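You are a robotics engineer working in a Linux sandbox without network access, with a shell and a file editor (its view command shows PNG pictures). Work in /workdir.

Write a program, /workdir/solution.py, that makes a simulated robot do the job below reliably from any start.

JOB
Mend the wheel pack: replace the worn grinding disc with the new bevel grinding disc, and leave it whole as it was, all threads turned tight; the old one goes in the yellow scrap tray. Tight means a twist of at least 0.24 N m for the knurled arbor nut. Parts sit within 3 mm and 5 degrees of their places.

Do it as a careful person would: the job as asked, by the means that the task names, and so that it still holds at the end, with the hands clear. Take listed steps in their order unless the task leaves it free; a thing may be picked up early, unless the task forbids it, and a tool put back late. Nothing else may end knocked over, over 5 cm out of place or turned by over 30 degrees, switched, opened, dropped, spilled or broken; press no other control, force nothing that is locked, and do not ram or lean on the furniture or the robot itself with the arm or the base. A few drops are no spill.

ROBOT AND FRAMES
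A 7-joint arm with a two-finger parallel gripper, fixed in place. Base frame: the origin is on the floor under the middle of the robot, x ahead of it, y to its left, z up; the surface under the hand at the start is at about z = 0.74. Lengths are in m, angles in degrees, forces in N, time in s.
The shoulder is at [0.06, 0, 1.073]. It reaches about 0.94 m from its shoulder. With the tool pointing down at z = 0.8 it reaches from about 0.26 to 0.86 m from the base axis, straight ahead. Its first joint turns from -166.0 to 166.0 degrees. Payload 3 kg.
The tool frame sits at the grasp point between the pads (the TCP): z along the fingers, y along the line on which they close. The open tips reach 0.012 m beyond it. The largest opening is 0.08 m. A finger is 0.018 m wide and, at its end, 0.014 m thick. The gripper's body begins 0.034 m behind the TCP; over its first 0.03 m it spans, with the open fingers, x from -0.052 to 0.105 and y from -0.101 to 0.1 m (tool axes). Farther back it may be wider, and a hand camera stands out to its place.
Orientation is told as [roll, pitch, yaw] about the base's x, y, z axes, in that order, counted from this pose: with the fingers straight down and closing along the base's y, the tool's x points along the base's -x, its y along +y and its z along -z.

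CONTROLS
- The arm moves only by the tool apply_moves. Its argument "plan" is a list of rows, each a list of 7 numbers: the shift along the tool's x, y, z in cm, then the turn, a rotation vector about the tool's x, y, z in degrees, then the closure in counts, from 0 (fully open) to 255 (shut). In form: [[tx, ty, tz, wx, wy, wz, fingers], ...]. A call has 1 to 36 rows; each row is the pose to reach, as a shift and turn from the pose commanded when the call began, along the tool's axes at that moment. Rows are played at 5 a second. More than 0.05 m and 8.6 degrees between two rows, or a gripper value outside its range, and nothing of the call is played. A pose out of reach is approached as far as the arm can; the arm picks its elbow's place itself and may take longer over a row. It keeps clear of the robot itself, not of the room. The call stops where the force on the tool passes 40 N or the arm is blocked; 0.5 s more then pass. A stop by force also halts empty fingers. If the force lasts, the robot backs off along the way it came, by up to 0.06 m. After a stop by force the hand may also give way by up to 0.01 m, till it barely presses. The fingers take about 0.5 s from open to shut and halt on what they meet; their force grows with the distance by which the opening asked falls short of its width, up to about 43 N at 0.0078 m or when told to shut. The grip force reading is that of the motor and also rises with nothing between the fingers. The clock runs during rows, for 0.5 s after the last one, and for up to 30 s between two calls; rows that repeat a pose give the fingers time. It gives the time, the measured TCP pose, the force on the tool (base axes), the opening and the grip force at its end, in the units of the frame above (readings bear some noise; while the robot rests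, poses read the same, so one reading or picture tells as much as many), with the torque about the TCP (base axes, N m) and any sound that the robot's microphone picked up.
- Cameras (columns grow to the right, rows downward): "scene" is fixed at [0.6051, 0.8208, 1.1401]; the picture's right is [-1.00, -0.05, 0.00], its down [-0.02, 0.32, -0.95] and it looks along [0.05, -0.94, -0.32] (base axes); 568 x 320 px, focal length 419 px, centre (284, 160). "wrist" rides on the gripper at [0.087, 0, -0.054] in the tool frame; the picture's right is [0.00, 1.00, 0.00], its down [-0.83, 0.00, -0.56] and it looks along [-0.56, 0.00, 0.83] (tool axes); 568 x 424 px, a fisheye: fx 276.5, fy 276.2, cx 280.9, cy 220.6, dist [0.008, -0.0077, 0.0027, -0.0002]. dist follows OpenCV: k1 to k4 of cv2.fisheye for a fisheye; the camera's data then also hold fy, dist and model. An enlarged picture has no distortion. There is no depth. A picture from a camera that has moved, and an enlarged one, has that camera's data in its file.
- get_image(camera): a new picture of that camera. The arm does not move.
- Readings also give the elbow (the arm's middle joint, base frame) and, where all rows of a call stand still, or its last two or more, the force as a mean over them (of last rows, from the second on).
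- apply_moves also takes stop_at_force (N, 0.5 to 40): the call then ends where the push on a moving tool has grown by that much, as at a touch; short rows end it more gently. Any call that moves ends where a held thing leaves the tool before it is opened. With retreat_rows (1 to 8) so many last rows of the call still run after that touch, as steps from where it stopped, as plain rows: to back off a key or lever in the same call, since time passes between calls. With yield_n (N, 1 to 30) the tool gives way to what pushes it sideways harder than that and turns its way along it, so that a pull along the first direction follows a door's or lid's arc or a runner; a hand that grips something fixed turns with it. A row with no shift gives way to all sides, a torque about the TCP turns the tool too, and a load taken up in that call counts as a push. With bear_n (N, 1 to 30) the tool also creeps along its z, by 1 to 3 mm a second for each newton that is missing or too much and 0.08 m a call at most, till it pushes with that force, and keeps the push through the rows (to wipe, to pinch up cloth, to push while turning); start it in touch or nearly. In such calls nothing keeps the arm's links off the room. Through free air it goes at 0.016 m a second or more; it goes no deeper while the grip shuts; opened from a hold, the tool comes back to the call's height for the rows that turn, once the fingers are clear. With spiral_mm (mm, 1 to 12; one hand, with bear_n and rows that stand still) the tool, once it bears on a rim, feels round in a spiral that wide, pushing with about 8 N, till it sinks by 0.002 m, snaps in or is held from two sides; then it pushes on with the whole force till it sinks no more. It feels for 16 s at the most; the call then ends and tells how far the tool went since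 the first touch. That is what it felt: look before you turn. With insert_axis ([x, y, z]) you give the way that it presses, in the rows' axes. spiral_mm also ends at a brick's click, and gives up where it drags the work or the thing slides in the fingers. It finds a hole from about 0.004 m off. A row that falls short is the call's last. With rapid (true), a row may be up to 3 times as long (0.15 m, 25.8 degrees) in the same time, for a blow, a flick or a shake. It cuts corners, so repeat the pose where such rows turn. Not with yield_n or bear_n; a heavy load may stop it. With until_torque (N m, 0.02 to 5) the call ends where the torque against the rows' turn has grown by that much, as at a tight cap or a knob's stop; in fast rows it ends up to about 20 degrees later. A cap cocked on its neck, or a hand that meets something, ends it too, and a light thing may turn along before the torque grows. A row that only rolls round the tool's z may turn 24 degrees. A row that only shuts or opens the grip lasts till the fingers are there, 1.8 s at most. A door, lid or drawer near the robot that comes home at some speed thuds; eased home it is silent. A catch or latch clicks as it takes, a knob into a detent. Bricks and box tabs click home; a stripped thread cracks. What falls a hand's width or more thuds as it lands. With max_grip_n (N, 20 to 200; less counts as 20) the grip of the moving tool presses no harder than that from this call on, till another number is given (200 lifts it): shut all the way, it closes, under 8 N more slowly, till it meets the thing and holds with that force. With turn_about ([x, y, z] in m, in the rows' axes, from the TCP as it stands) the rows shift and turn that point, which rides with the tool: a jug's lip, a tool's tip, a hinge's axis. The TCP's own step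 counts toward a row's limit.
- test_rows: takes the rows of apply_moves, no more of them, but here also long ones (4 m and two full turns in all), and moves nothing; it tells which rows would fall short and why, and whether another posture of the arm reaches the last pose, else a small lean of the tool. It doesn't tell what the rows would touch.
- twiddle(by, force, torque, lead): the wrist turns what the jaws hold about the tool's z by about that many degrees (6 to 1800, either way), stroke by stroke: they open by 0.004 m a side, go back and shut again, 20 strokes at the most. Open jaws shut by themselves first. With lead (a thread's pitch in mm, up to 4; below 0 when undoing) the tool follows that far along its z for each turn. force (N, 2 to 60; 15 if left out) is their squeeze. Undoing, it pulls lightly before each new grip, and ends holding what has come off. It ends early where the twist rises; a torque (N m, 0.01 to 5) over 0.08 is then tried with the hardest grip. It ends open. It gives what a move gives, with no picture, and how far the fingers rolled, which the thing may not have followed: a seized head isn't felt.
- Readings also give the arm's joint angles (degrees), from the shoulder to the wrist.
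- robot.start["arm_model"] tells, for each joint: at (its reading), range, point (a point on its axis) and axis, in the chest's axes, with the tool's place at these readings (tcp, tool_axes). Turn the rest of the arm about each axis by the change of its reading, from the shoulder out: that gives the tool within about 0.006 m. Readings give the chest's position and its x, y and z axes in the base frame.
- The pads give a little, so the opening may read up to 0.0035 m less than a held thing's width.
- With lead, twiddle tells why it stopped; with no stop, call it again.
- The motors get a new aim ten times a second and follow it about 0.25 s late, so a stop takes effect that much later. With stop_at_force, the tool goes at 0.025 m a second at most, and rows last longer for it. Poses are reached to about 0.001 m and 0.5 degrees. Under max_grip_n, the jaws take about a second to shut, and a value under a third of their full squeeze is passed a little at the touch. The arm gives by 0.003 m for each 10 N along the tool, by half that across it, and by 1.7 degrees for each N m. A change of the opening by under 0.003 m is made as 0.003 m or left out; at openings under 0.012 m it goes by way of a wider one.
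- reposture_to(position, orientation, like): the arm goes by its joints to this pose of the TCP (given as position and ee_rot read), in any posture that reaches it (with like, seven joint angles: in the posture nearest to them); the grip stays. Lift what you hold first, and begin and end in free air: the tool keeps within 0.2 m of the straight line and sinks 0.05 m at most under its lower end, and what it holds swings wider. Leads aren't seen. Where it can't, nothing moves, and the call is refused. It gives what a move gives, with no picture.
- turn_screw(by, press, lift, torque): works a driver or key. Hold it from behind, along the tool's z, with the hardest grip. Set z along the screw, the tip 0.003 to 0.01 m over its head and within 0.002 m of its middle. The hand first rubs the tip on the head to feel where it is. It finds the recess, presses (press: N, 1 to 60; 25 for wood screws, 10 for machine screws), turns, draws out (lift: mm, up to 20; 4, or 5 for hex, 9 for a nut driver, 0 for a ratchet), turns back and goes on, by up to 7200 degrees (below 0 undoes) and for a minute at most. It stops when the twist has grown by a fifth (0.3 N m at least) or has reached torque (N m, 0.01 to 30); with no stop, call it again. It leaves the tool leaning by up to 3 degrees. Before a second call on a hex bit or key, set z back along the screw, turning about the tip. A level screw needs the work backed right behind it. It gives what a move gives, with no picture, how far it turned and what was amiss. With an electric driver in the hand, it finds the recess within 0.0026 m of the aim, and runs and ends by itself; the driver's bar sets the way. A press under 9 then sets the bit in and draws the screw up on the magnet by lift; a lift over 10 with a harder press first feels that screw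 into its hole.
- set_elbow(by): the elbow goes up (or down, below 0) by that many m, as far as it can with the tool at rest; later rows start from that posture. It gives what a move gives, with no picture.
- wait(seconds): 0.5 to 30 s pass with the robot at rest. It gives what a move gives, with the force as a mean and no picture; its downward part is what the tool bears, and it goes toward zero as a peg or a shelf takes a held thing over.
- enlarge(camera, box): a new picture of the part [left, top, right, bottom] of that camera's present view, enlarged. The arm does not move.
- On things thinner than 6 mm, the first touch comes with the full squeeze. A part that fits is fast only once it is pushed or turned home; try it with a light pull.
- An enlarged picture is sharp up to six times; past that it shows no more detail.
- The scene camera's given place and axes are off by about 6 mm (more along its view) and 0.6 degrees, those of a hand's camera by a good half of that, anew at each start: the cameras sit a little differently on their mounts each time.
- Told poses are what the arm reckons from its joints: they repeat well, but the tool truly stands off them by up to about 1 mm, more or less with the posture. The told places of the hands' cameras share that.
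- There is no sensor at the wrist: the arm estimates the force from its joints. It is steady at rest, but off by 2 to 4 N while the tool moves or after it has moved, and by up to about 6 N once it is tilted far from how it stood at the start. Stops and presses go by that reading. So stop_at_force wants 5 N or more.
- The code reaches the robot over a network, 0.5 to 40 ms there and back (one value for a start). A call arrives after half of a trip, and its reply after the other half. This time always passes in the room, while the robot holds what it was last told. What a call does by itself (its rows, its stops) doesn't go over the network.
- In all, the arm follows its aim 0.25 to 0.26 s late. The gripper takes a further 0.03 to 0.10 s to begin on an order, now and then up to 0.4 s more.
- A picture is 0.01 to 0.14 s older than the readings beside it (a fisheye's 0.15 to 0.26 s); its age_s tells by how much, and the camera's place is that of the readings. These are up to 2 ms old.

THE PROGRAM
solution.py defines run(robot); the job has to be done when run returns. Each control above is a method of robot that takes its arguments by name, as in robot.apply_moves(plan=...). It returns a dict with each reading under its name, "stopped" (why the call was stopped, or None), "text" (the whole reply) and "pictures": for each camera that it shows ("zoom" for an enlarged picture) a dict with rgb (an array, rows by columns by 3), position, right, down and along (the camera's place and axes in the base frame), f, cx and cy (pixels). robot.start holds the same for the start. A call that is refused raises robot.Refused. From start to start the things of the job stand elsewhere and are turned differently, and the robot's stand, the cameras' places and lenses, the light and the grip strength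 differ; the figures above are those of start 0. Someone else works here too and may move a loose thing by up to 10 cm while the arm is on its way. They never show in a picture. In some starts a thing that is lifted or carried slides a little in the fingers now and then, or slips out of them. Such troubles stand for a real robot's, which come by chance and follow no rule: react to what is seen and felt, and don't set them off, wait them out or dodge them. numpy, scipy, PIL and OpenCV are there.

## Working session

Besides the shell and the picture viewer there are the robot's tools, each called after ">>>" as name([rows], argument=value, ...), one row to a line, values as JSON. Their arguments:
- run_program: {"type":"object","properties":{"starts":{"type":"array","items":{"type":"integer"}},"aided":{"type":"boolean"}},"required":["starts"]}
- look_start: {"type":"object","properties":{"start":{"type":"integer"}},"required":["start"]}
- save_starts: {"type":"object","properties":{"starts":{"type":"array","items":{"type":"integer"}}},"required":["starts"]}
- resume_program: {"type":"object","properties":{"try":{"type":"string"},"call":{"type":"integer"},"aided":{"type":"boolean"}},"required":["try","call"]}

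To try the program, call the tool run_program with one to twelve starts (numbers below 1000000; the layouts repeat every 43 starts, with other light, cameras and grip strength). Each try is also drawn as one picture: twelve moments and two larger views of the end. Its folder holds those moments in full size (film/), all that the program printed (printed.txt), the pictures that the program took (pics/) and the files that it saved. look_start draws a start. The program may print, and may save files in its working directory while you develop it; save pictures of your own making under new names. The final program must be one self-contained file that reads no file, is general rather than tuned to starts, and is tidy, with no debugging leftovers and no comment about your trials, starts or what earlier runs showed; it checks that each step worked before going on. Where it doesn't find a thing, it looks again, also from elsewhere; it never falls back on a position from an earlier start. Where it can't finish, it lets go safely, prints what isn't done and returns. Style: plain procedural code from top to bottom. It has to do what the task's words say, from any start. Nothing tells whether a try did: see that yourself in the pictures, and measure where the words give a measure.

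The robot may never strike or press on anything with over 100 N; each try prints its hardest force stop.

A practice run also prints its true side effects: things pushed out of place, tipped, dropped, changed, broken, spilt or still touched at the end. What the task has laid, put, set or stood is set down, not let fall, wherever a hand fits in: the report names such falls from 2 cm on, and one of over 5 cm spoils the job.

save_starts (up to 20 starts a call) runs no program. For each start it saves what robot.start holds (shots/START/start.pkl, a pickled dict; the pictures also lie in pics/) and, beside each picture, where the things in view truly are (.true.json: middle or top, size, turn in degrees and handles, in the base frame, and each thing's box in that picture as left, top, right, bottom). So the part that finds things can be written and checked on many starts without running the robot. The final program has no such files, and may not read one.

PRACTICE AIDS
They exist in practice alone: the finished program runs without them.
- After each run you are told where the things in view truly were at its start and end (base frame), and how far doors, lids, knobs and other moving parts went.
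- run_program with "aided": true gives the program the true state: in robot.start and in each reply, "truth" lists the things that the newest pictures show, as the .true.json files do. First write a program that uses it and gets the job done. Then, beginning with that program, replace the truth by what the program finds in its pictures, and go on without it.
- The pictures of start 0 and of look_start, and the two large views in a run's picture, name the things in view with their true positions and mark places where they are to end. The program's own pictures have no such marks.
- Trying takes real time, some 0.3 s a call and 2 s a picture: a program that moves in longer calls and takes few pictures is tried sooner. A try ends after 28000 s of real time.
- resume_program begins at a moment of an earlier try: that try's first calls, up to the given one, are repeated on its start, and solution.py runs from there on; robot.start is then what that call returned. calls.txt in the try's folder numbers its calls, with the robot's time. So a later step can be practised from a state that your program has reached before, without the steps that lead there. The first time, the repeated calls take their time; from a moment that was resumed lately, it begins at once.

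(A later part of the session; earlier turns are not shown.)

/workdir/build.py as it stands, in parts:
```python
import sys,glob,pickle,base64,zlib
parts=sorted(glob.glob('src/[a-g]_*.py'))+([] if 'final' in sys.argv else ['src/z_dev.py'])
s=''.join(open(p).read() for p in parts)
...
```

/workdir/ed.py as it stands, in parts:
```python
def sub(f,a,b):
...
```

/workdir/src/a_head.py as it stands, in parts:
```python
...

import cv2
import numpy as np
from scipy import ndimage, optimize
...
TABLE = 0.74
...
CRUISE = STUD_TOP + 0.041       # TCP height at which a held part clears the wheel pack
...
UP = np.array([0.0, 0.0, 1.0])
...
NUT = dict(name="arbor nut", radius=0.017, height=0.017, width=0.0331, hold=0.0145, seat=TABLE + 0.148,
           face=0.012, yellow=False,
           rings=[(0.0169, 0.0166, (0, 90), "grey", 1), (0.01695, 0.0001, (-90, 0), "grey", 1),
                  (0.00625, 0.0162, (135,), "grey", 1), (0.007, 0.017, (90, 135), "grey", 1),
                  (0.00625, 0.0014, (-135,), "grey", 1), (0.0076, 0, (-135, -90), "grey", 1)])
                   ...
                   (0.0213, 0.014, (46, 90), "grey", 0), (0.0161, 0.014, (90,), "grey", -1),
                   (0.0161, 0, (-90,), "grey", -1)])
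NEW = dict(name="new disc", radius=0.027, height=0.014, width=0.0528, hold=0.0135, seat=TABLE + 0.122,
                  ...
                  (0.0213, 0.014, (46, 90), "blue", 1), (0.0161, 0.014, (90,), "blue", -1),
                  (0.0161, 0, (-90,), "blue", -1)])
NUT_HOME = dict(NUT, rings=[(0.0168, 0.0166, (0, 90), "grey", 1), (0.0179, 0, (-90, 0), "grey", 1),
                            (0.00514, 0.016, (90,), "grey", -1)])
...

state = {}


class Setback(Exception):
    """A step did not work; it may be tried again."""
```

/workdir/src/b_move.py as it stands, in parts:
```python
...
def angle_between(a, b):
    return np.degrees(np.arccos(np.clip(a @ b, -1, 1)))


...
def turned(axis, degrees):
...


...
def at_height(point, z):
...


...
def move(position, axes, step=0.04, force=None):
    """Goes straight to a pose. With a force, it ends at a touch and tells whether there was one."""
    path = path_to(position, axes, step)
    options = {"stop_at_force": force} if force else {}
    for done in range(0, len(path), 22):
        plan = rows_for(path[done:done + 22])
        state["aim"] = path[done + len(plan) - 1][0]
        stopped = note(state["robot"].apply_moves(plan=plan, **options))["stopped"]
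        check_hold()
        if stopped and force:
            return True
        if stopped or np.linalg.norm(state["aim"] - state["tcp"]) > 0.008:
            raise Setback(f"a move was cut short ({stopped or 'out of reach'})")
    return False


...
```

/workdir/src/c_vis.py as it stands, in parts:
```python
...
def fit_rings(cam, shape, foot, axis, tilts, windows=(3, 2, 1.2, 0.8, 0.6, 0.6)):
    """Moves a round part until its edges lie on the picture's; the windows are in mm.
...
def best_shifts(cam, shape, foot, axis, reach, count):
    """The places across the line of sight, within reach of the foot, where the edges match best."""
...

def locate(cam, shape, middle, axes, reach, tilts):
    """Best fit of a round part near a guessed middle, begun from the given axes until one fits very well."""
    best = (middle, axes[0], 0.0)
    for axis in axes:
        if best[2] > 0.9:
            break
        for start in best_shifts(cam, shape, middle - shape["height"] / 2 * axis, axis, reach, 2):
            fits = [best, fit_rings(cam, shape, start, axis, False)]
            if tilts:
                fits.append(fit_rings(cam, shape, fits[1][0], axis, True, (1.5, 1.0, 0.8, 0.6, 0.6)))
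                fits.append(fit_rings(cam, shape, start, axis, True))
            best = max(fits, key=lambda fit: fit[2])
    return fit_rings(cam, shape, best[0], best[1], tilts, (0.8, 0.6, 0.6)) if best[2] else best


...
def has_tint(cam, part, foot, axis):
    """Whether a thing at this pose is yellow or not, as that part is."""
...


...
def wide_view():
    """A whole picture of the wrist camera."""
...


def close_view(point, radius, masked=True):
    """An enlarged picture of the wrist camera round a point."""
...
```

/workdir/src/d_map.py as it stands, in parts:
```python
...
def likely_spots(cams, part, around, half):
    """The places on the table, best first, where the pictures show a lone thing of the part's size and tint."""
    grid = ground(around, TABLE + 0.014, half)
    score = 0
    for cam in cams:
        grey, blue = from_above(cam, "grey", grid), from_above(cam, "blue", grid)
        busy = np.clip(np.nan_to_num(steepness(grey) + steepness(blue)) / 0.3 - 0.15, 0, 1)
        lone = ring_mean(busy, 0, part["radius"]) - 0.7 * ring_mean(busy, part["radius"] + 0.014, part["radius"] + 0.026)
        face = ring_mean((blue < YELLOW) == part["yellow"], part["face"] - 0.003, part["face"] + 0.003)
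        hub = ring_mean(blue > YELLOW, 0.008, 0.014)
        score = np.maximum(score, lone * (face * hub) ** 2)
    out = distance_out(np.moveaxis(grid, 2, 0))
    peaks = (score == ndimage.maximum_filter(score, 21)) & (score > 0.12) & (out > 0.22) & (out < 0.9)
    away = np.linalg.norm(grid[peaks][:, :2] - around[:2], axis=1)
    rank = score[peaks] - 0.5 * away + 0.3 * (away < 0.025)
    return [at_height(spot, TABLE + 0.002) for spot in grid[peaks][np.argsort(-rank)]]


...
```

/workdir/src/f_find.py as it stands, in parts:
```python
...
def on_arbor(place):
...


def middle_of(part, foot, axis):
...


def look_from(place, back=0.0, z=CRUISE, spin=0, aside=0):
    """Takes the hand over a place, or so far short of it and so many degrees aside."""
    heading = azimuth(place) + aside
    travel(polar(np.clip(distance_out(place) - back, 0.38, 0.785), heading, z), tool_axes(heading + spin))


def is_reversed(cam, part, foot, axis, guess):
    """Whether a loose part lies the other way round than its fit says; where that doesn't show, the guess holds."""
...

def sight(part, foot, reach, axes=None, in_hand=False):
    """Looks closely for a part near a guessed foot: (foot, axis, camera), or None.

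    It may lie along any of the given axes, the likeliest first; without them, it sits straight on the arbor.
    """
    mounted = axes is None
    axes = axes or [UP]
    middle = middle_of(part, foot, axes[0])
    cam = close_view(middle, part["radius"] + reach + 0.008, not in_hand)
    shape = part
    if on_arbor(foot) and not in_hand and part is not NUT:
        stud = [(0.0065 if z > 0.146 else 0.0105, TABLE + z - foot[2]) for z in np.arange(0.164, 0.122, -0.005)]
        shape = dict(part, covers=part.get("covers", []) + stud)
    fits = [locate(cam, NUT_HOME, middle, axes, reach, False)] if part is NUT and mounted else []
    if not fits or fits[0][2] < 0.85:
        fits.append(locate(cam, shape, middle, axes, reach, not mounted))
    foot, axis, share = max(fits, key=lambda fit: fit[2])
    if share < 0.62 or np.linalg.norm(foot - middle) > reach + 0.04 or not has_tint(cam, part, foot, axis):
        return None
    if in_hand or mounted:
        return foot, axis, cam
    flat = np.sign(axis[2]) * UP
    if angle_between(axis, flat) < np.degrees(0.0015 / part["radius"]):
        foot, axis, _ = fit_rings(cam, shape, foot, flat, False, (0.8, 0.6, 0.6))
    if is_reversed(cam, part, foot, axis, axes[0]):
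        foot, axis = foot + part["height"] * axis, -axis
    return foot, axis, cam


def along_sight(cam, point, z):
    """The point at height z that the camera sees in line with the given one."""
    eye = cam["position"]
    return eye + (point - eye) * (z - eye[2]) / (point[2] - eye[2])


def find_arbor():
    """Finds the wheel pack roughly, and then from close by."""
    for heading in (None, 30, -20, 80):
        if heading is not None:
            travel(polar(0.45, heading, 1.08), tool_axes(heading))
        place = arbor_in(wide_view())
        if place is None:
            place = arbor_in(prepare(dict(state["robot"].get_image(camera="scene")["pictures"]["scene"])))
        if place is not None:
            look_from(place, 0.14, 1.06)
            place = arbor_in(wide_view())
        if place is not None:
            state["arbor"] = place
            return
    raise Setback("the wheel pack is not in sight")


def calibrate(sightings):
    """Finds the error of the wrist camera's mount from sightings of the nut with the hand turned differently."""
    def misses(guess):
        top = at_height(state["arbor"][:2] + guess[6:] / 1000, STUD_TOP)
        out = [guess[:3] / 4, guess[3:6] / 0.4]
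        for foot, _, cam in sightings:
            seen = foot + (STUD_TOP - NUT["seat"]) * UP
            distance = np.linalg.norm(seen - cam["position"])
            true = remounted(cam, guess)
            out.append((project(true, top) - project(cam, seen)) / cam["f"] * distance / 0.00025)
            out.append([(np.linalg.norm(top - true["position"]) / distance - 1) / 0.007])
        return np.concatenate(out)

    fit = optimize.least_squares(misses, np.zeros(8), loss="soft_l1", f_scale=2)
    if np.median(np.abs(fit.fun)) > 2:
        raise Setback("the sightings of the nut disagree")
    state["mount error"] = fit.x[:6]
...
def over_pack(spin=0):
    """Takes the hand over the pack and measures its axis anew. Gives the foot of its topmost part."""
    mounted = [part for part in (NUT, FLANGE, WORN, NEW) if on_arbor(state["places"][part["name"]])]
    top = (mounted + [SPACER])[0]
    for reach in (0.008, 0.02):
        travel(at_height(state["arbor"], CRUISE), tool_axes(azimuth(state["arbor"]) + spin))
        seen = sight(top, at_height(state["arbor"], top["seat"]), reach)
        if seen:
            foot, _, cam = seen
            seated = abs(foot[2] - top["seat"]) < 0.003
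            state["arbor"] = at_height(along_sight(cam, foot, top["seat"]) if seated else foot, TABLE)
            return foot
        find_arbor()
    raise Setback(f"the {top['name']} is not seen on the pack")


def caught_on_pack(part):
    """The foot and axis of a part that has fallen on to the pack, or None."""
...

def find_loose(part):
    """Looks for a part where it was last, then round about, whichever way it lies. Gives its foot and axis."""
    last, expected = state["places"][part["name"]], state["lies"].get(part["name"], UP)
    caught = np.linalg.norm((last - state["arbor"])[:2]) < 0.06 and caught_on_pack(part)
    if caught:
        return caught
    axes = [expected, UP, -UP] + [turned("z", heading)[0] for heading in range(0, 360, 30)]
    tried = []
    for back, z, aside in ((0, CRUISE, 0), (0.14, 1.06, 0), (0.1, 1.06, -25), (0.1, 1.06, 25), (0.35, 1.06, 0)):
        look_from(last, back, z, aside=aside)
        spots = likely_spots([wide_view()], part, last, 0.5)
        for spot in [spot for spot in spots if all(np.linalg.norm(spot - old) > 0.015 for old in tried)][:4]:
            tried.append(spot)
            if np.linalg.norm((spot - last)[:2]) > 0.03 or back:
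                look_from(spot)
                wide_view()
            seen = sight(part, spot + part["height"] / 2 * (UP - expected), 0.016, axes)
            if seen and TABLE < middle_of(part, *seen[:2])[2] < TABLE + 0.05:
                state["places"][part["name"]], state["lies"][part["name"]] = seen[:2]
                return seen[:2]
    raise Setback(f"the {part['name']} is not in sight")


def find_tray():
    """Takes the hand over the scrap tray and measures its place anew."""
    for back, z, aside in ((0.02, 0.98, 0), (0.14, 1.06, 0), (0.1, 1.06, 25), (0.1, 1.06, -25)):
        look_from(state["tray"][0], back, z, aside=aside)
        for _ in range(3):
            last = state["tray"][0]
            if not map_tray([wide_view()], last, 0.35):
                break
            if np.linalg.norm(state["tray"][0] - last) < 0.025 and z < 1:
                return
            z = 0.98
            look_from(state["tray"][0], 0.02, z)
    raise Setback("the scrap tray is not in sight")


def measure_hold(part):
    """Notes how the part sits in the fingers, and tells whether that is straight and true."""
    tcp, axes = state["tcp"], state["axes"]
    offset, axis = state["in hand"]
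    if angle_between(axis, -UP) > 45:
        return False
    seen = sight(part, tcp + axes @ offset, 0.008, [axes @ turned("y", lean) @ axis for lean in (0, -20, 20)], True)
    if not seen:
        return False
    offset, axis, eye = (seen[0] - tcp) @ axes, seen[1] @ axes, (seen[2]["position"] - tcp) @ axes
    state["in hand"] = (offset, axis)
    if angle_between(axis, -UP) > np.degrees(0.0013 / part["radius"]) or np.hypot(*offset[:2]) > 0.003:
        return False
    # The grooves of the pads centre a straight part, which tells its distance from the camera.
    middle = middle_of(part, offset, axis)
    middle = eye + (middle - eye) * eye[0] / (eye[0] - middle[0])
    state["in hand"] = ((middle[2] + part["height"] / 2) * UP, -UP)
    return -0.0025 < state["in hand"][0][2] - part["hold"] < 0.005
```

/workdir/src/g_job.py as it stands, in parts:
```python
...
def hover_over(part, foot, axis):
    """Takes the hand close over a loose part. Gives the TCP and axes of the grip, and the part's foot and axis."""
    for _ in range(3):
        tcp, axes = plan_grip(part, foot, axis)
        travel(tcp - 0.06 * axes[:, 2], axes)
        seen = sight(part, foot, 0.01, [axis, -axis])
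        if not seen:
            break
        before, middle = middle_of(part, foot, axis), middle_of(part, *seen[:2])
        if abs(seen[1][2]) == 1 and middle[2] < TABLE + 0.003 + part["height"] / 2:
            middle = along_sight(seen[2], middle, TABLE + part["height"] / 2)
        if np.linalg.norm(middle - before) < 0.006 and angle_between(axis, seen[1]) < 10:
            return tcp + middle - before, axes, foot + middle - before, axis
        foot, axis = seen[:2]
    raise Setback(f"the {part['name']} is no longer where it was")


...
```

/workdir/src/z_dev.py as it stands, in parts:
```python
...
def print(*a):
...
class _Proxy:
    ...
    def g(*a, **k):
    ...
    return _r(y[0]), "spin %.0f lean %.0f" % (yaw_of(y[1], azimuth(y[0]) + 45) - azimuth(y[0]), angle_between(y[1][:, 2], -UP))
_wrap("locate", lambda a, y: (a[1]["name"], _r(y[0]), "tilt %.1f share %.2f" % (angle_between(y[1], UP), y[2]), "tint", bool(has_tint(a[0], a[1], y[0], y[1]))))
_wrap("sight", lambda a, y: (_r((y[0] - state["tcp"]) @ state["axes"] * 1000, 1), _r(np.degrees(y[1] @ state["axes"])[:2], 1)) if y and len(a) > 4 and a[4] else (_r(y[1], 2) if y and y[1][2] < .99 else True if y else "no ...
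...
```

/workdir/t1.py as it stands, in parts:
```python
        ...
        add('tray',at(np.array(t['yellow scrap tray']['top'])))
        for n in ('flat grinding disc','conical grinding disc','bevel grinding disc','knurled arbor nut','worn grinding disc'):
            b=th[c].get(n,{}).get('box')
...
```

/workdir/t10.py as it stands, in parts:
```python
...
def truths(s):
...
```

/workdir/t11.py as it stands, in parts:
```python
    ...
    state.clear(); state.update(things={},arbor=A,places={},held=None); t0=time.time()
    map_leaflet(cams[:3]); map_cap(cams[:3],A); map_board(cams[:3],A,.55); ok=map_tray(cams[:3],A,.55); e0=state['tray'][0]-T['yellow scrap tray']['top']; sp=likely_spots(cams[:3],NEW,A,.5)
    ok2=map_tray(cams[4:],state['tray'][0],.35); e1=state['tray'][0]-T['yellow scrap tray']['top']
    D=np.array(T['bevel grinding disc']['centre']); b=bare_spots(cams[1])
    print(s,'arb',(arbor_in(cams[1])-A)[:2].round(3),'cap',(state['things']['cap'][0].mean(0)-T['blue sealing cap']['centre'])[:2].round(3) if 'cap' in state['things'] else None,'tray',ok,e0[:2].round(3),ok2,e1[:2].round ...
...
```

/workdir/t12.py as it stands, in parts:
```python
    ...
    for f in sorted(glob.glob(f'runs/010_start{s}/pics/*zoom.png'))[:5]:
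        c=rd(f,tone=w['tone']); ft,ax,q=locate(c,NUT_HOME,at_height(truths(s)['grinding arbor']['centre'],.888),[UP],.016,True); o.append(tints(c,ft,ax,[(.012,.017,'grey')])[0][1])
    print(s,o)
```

View /workdir/v/a.png

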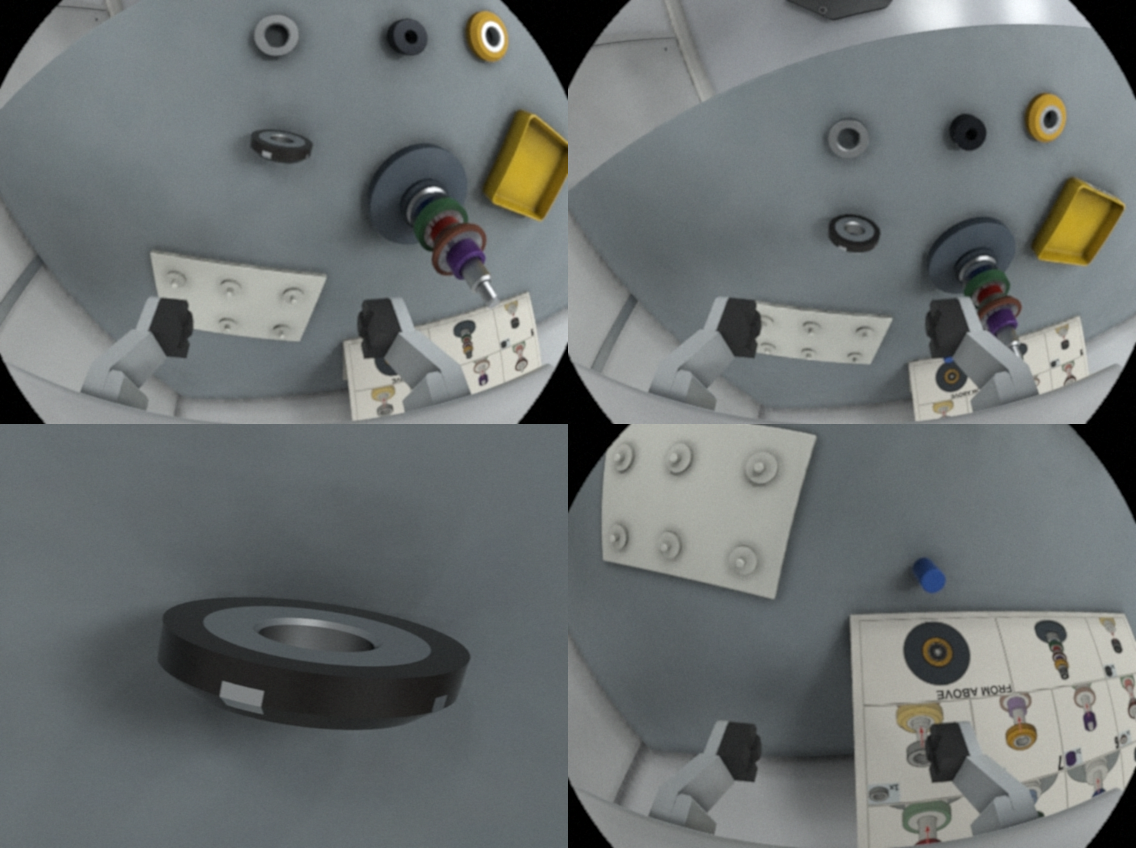

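```bash
cd /workdir && python - <<'E'
from ed import sub
sub('a_head.py','(0.0161, 0, (-90,), "grey", -1)','(0.02, 0, (-90,), "grey", -1)')
sub('a_head.py','(0.0161, 0, (-90,), "blue", -1)','(0.02, 0, (-90,), "blue", -1)')
sub('a_head.py','''import cv2
''','''from collections import namedtuple

import cv2
''')
sub('a_head.py','''state = {}
''','''Sighting = namedtuple("Sighting", "foot axis share cam")

state = {}
''')
sub('c_vis.py','''def locate(cam, shape, middle, axes, reach, tilts):
    """Best fit of a round part near a guessed middle, begun from the given axes until one fits very well."""
    best = (middle, axes[0], 0.0)
    for axis in axes:
        if best[2] > 0.9:
            break
        for start in best_shifts(cam, shape, middle - shape["height"] / 2 * axis, axis, reach, 2):
''','''def locate(cam, shape, guesses, reach, tilts):
    """Best fit of a round part, begun from one guess (foot, axis) after another until it fits very well."""
    best = (*guesses[0], 0.0)
    for foot, axis in guesses:
        if best[2] > 0.9:
            break
        for start in best_shifts(cam, shape, foot, axis, reach, 2):
''')
s=open('src/f_find.py').read()
a=s.index('def sight('); b=s.index('def find_arbor')
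s=s[:a]+'''def along_sight(cam, point, z):
    """The point at height z that the camera sees in line with the given one."""
    eye = cam["position"]
    return eye + (point - eye) * (z - eye[2]) / (point[2] - eye[2])


def sight(part, foot, reach, axes=None, in_hand=False):
    """Looks closely for a part near a guessed foot. Gives a Sighting or None.

    It may lie along any of the given axes, the likeliest first; without them, it sits straight on the arbor.
    """
    mounted = axes is None
    axes = axes or [UP]
    middle = middle_of(part, foot, axes[0])
    cam = close_view(middle, part["radius"] + reach + 0.008, not in_hand)
    guesses = []
    for axis in axes:
        rise = 0 if in_hand else middle_height(part, axis) - middle_height(part, axes[0])
        guesses.append((along_sight(cam, middle, middle[2] + rise) - part["height"] / 2 * axis, axis))
    shape = part
    if on_arbor(foot) and not in_hand and part is not NUT:
        stud = [(0.0065 if z > 0.146 else 0.0105, TABLE + z - foot[2]) for z in np.arange(0.164, 0.122, -0.005)]
        shape = dict(part, covers=part.get("covers", []) + stud)
    fits = [locate(cam, NUT_HOME, guesses, reach, False)] if part is NUT and mounted else []
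    if not fits or fits[0][2] < 0.85:
        fits.append(locate(cam, shape, guesses, reach, not mounted))
    foot, axis, share = max(fits, key=lambda fit: fit[2])
    if share < 0.62 or np.linalg.norm(foot - middle) > reach + 0.05 or not has_tint(cam, part, foot, axis):
        return None
    if not in_hand and not mounted:
        flat = np.sign(axis[2]) * UP
        if angle_between(axis, flat) < np.degrees(0.0015 / part["radius"]):
            foot, axis, _ = fit_rings(cam, shape, foot, flat, False, (0.8, 0.6, 0.6))
        if is_reversed(cam, part, foot, axis, axes[0]):
            foot, axis = foot + part["height"] * axis, -axis
    return Sighting(foot, axis, share, cam)


'''+s[b:]
a=s.index('def find_loose('); b=s.index('def find_tray')
s=s[:a]+'''def sight_on_table(part, spots, axes):
    """The best sighting of a part that rests on or near the table at one of the spots, or None."""
    sightings = []
    for spot in spots:
        middle = along_sight(state["wide"], spot, TABLE + 0.002 + middle_height(part, axes[0]))
        seen = sight(part, middle - part["height"] / 2 * axes[0], 0.016, axes)
        if seen and -0.012 < middle_of(part, *seen[:2])[2] - TABLE - middle_height(part, seen.axis) < 0.03:
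            sightings.append(seen)
            if seen.share > 0.75:
                break
    return max(sightings, key=lambda seen: seen.share, default=None)


def find_loose(part):
    """Looks for a part where it was last, then round about, whichever way it lies. Gives its foot and axis."""
    last, arbor = state["places"][part["name"]], state["arbor"]
    caught = np.linalg.norm((last - arbor)[:2]) < 0.06 and caught_on_pack(part)
    if caught:
        return caught
    axes = [state["lies"].get(part["name"], UP), UP, -UP] + [turned("z", heading)[0] for heading in range(0, 360, 30)]
    for place, back, z, spin, aside in ((last, 0, CRUISE, 0, 0), (last, 0.14, 1.06, 0, 0), (arbor, 0.1, 1.06, 0, -20),
                                        (arbor, 0.1, 1.06, 0, 20), (arbor, -0.1, 1.06, 180, 0),
                                        (arbor, 0, 1.06, 90, 0), (arbor, 0, 1.06, -90, 0)):
        look_from(place, back, z, spin, aside)
        seen = sight_on_table(part, likely_spots([wide_view()], part, last, 0.5)[:6], axes)
        if seen and np.linalg.norm(seen.foot - state["tcp"]) > 0.21:
            look_from(seen.foot)
            wide_view()
            seen = sight_on_table(part, [middle_of(part, *seen[:2])], [seen.axis] + axes)
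        if seen:
            state["places"][part["name"]], state["lies"][part["name"]] = seen[:2]
            return seen[:2]
    raise Setback(f"the {part['name']} is not in sight")


'''+s[b:]
s=s.replace('''def look_from(''','''def middle_height(part, axis):
    """How high a part's middle stands over what it rests on."""
    return part["radius"] * np.hypot(*axis[:2]) + part["height"] / 2 * abs(axis[2])


def look_from(''')
s=s.replace("for foot, _, cam in sightings:","for foot, _, _, cam in sightings:").replace("foot, _, cam = seen\n","foot, _, _, cam = seen\n").replace('seen[2]["position"]','seen.cam["position"]')
open('src/f_find.py','w').write(s)
sub('g_job.py','along_sight(seen[2], middle','along_sight(seen.cam, middle')
sub('d_map.py','''    return [at_height(spot, TABLE + 0.002) for spot in grid[peaks][np.argsort(-rank)]]''','''    return list(grid[peaks][np.argsort(-rank)])''')
sub('b_move.py','''    options = {"stop_at_force": force} if force else {}
''','''    unknown_ground = np.linalg.norm((position - state.get("arbor", position))[:2]) > 0.4
    options = {"stop_at_force": force or 15} if force or unknown_ground else {}
''')
sub('z_dev.py','''"tint", bool(has_tint(a[0], a[1], y[0], y[1]))''','''"tint", bool(has_tint(a[0], a[1], y[0], y[1]))''')
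E
grep -n "seen\[" src/*.py; python - <<'E'
exec(open('/workdir/t10.py').read().replace("'src/","'/workdir/src/").replace("f'shots","f'/workdir/shots"))
o=[]
for s in range(43):
    t=truths(s); g=lambda n:np.array(t[n].get('middle',t[n].get('top')))[:2] if n in t else None
    a=g('grinding arbor')
    if a is None: a=g('knurled arbor nut')
    o.append([np.linalg.norm(g(n)-a) if g(n) is not None and a is not None else np.nan for n in ('bevel grinding disc','yellow scrap tray')])
print(np.nanmax(o,0),np.nanmin(o,0))
E
```

```text
src/f_find.py:121:            state["arbor"] = at_height(seen[0], TABLE)
src/f_find.py:167:            middle = middle_of(part, *seen[:2])
src/f_find.py:169:                return seen[:2]
src/f_find.py:179:        if seen and -0.012 < middle_of(part, *seen[:2])[2] - TABLE - middle_height(part, seen.axis) < 0.03:
src/f_find.py:201:            seen = sight_on_table(part, [middle_of(part, *seen[:2])], [seen.axis] + axes)
src/f_find.py:203:            state["places"][part["name"]], state["lies"][part["name"]] = seen[:2]
src/f_find.py:204:            return seen[:2]
src/f_find.py:232:    offset, axis, eye = (seen[0] - tcp) @ axes, seen[1] @ axes, (seen.cam["position"] - tcp) @ axes
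src/g_job.py:86:        before, middle = middle_of(part, foot, axis), middle_of(part, *seen[:2])
src/g_job.py:87:        if abs(seen[1][2]) == 1 and middle[2] < TABLE + 0.003 + part["height"] / 2:
src/g_job.py:89:        if np.linalg.norm(middle - before) < 0.006 and angle_between(axis, seen[1]) < 10:
src/g_job.py:91:        foot, axis = seen[:2]
src/g_job.py:154:            state["places"][part["name"]], state["lies"][part["name"]] = seen[:2]
src/g_job.py:155:            if seen[1][2] > 0.9:
src/g_job.py:176:    if not lies_in_tray(part, *seen[:2]):Traceback (most recent call last):
  File "<stdin>", line 5, in <module>
  File "<stdin>", line 4, in <lambda>
IndexError: too many indices for array: array is 0-dimensional, but 1 were indexed
```

```bash
cd /workdir && ls && wc -l src/*.py && cat build.py
```

```text
build.py
dev.py
ed.py
lg.py
lg2.py
lib0.py
m.py
mont.py
old
pics
runs
shots
solution.py
src
start0
t1.py
t10.py
t11.py
t12.py
t13.py
t14.py
t15.py
t16.py
t17.py
t18.py
t19.py
t2.py
t20.py
t21.py
t22.py
t23.py
t3.py
t4.py
t5.py
t6.py
t7.py
t8.py
t9.py
tab.py
v
x1.py
x2.py
x3.py
x4.py
x5.py
x6.py
xl.sh
   68 src/a_head.py
  159 src/b_move.py
  270 src/c_vis.py
  124 src/d_map.py
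  229 src/e_plan.py
  241 src/f_find.py
  315 src/g_job.py
   64 src/z_dev.py
 1470 total
import sys,glob,pickle,base64,zlib
parts=sorted(glob.glob('src/[a-g]_*.py'))+([] if 'final' in sys.argv else ['src/z_dev.py'])
s=''.join(open(p).read() for p in parts)
if 'exp' in sys.argv:
    f=sys.argv[2]
    if len(sys.argv)>3:
        run,call,step=sys.argv[3:6]
        blob=base64.b64encode(zlib.compress(pickle.load(open(f'runs/{run}/states.pkl','rb'))[int(call),step])).decode()
        s+=f'\nimport base64,zlib\ndef _load(robot):\n    state.update(_pk.loads(zlib.decompress(base64.b64decode("{blob}"))))\n    state["robot"]=robot; state.setdefault("camera offsets",[]); state.setdefault("lies",dict()); robot.n={call}; note(robot.wait(seconds=0.5)); wide_view()\n'
    s+='\n'+open(f).read()
open('solution.py','w').write(s)
```

```bash
cd /workdir && cat src/a_head.py src/b_move.py
```

```text
"""Mends the wheel pack: nut and flange off, worn disc into the scrap tray, new disc on, flange and nut back."""

from collections import namedtuple

import cv2
import numpy as np
from scipy import ndimage, optimize
from scipy.spatial.transform import Rotation

TABLE = 0.74
TRAY_FLOOR = TABLE + 0.004
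STUD_TOP = TABLE + 0.164
THREAD_START = TABLE + 0.1585   # height of the nut's foot where its thread takes
CRUISE = STUD_TOP + 0.041       # TCP height at which a held part clears the wheel pack
PITCH = 1.75                    # of the stud's thread, in mm
TIGHT = 0.24                    # N m
SHOULDER = np.array([0.06, 0.0, 1.073])
UPPER_ARM, FOREARM = 0.327, 0.393
STRETCH = 0.714                 # farthest distance of the wrist from the shoulder
CAMERA = np.array([0.0866, 0.0, -0.0535])       # the wrist camera's place in the tool's axes
MID_SPIN = 45                   # yaw, counted from straight outward, at the middle of the last joint's range
UP = np.array([0.0, 0.0, 1.0])
DOWNWARD = np.diag([-1.0, 1.0, -1.0])
CELL = 0.002                    # grid of the views from above
SHUT = 255
YELLOW = -0.4                   # a pixel is yellow where its "blue" channel lies under this

# A round part is seen by its circular edges. A ring is (radius, height over the part's foot, slopes of
# the normals of the faces that meet there, picture channel, sign of its outward step or 0 for either).
# "face" is a radius on its upper face, "width" the opening that holds it, "hold" the TCP's height over
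# its foot, and "seat" the height of its foot in the pack.
NUT = dict(name="arbor nut", radius=0.017, height=0.017, width=0.0331, hold=0.0145, seat=TABLE + 0.148,
           face=0.012, yellow=False,
           rings=[(0.0169, 0.0166, (0, 90), "grey", 1), (0.01695, 0.0001, (-90, 0), "grey", 1),
                  (0.00625, 0.0162, (135,), "grey", 1), (0.007, 0.017, (90, 135), "grey", 1),
                  (0.00625, 0.0014, (-135,), "grey", 1), (0.0076, 0, (-135, -90), "grey", 1)])
FLANGE = dict(name="clamp flange", radius=0.0185, height=0.012, width=0.0355, hold=0.0135, seat=TABLE + 0.136,
              face=0.015, yellow=False,
              rings=[(0.0186, 0.0004, (-90, 0), "grey", 0), (0.0181, 0.012, (0, 90), "grey", 0),
                     (0.01865, 0.0114, (0,), "grey", -1), (0.0115, 0.012, (90,), "grey", 0),
                     (0.0102, 0.0108, (180,), "grey", 1), (0.0115, 0, (-90,), "grey", 0),
                     (0.0102, 0.0012, (-180,), "grey", 1)])
WORN = dict(name="worn disc", radius=0.027, height=0.014, width=0.0528, hold=0.0115, seat=TABLE + 0.122,
            face=0.021, yellow=False,
            rings=[(0.027, 0, (-90, 0), "grey", 0), (0.027, 0.0086, (0, 46), "grey", 0),
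                   (0.0213, 0.014, (46, 90), "grey", 0), (0.0161, 0.014, (90,), "grey", -1),
                   (0.02, 0, (-90,), "grey", -1)])
NEW = dict(name="new disc", radius=0.027, height=0.014, width=0.0528, hold=0.0135, seat=TABLE + 0.122,
           face=0.021, yellow=True,
           rings=[(0.027, 0, (-90, 0), "blue", 1), (0.027, 0.0086, (0, 46), "blue", 1),
                  (0.0213, 0.014, (46, 90), "blue", 1), (0.0161, 0.014, (90,), "blue", -1),
                  (0.02, 0, (-90,), "blue", -1)])
NUT_HOME = dict(NUT, rings=[(0.0168, 0.0166, (0, 90), "grey", 1), (0.0179, 0, (-90, 0), "grey", 1),
                            (0.00514, 0.016, (90,), "grey", -1)])
SPACER = dict(name="purple spacer", radius=0.028, height=0.018, seat=TABLE + 0.104,
              face=0.014, yellow=False, covers=[(0.017, h) for h in (0.004, 0.009, 0.018)],
              rings=[(0.02815, -0.0005, (0, 90), "red", -1), (0.0283, -0.0037, (-35, 0), "red", -1),
                     (0.02325, 0, (90,), "red", 1), (0.0159, 0.018, (0, 90), "blue", -1)])

Sighting = namedtuple("Sighting", "foot axis share cam")

state = {}


class Setback(Exception):
    """A step did not work; it may be tried again."""


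# ---------------------------------------------------------------- moving

def unit(vector):
    return vector / np.linalg.norm(vector)


def angle_between(a, b):
    return np.degrees(np.arccos(np.clip(a @ b, -1, 1)))


def swing(a, b):
    """The shortest rotation that takes the unit vector a to b."""
    across = np.cross(a, b)
    return Rotation.from_rotvec(across / (np.linalg.norm(across) + 1e-12) * np.radians(angle_between(a, b))).as_matrix()


def turned(axis, degrees):
    return Rotation.from_euler(axis, degrees, degrees=True).as_matrix()


def azimuth(point):
    return np.degrees(np.arctan2(point[1], point[0] - SHOULDER[0]))


def distance_out(point):
    return np.hypot(point[1], point[0] - SHOULDER[0])


def polar(distance, degrees, z):
    return np.array([SHOULDER[0] + distance * np.cos(np.radians(degrees)), distance * np.sin(np.radians(degrees)), z])


def at_height(point, z):
    return np.array([point[0], point[1], z])


def tool_axes(yaw, pointing=-UP):
    return swing(-UP, pointing) @ turned("z", yaw) @ DOWNWARD


def yaw_of(axes, near):
    """The tool's yaw, counted within half a turn of a given one."""
    spin = tool_axes(0, axes[:, 2]).T @ axes
    return near + (-np.degrees(np.arctan2(spin[1, 0], spin[0, 0])) - near + 180) % 360 - 180


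def note(reply):
    """Keeps the readings of a reply."""
    state["tcp"] = np.array(reply["position"])
    state["axes"] = Rotation.from_euler("xyz", reply["ee_rot"], degrees=True).as_matrix() @ DOWNWARD
    state["joints"] = reply["joint angles"]
    state["elbow"] = np.array(reply["elbow"])
    state["opening"] = reply["opening"]
    state["twist"] = reply["ft_torque"][2]
    return reply


def check_hold():
    """Raises if the part that should be in the fingers has left them."""
    part = state["held"]
    if part and state["opening"] < part["width"] - 0.008:
        state["held"] = None
        state["places"][part["name"]], state["lies"][part["name"]] = at_height(state["tcp"], TABLE), UP
        raise Setback(f"the {part['name']} slipped out of the fingers")


def path_to(position, axes, step):
    """The poses on a straight way from the tool's pose to another, turning within the last joint's range."""
    start, first = state["tcp"], state["axes"]
    yaw = yaw_of(first, azimuth(start) - state["joints"][6])
    spin = 0 if axes is first else yaw_of(axes, azimuth(position) + MID_SPIN) - yaw
    turn = abs(spin) + 1.5 * angle_between(first[:, 2], axes[:, 2])
    count = int(max(np.linalg.norm(position - start) / step, turn / 7.5)) + 1
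    return [(start + share * (position - start),
             tool_axes(yaw + share * spin, unit(first[:, 2] + share * (axes[:, 2] - first[:, 2]))))
            for share in np.arange(1, count + 1) / count]


def rows_for(path):
    # Rows count from the pose last commanded, round which the readings scatter a little.
    near = np.linalg.norm(state["aim"] - state["tcp"]) < 0.0015
    base = (state["aim"] + state["tcp"]) / 2 if near else state["tcp"]
    return [[*(100 * (position - base) @ state["axes"]).tolist(),
             *Rotation.from_matrix(state["axes"].T @ axes).as_rotvec(degrees=True).tolist(), state["grip"]]
            for position, axes in path]


def within_reach(position, axes):
    """Whether the arm can come down to a pose from above it."""
    path = path_to(at_height(position, max(CRUISE, state["tcp"][2])), axes, 0.04)[::-4][::-1]
    path += [(at_height(position, z), axes) for z in np.linspace(CRUISE, position[2], 4)]
    return "would fall short" not in state["robot"].test_rows(plan=rows_for(path))


def move(position, axes, step=0.04, force=None):
    """Goes straight to a pose. With a force, it ends at a touch and tells whether there was one."""
    path = path_to(position, axes, step)
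    unknown_ground = np.linalg.norm((position - state.get("arbor", position))[:2]) > 0.4
    options = {"stop_at_force": force or 15} if force or unknown_ground else {}
    for done in range(0, len(path), 22):
        plan = rows_for(path[done:done + 22])
        state["aim"] = path[done + len(plan) - 1][0]
        stopped = note(state["robot"].apply_moves(plan=plan, **options))["stopped"]
        check_hold()
        if stopped and force:
            return True
        if stopped or np.linalg.norm(state["aim"] - state["tcp"]) > 0.008:
            raise Setback(f"a move was cut short ({stopped or 'out of reach'})")
    return False


def move_exactly(position, axes):
    """Goes to a pose and takes out what the first move left of the error."""
    move(position, axes, 0.02)
    if np.linalg.norm(state["tcp"] - position) > 0.0007 or angle_between(state["axes"][:, 2], axes[:, 2]) > 0.4:
        move(position, axes)


def raise_elbow():
    """Brings the elbow back above the arm where turning the hand has swung it aside."""
    left = unit(np.cross(UP, state["tcp"] - SHOULDER))
    if abs((state["elbow"] - SHOULDER) @ left) > 0.05:
        note(state["robot"].set_elbow(by=0.3))
        check_hold()


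def untangle():
    """Takes the arm back to its plain posture, high above the table, if it has wound itself up."""
    if abs(state["joints"][2]) > 70 or abs(state["joints"][4]) > 100:
        heading = azimuth(state["tcp"])
        move(at_height(state["tcp"], 1.04), state["axes"])
        state["aim"] = polar(0.45, heading, 1.06)
        note(state["robot"].reposture_to(position=state["aim"].tolist(), orientation=[0, 0, heading],
                                         like=[heading, -15, 0, 135, 0, 60, 0]))
        check_hold()


def travel(position, axes):
    """Goes to a pose by way of the free air above the things on the table."""
    if state["tcp"][2] < CRUISE - 0.005:
        move(at_height(state["tcp"], CRUISE), state["axes"], 0.03)
    untangle()
    above = at_height(position, max(position[2], CRUISE))
    if np.linalg.norm(above - state["tcp"]) > 0.002 or np.abs(axes - state["axes"]).max() > 0.02:
        move(above, axes)
    raise_elbow()
    if position[2] < CRUISE:
        move(position, axes, 0.03)


def counts(opening):
    return int(np.clip(SHUT * (1 - opening / 0.08), 0, SHUT))


def set_opening(opening):
    state["grip"] = counts(opening)
    note(state["robot"].apply_moves(plan=[[0, 0, 0, 0, 0, 0, state["grip"]]]))
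```

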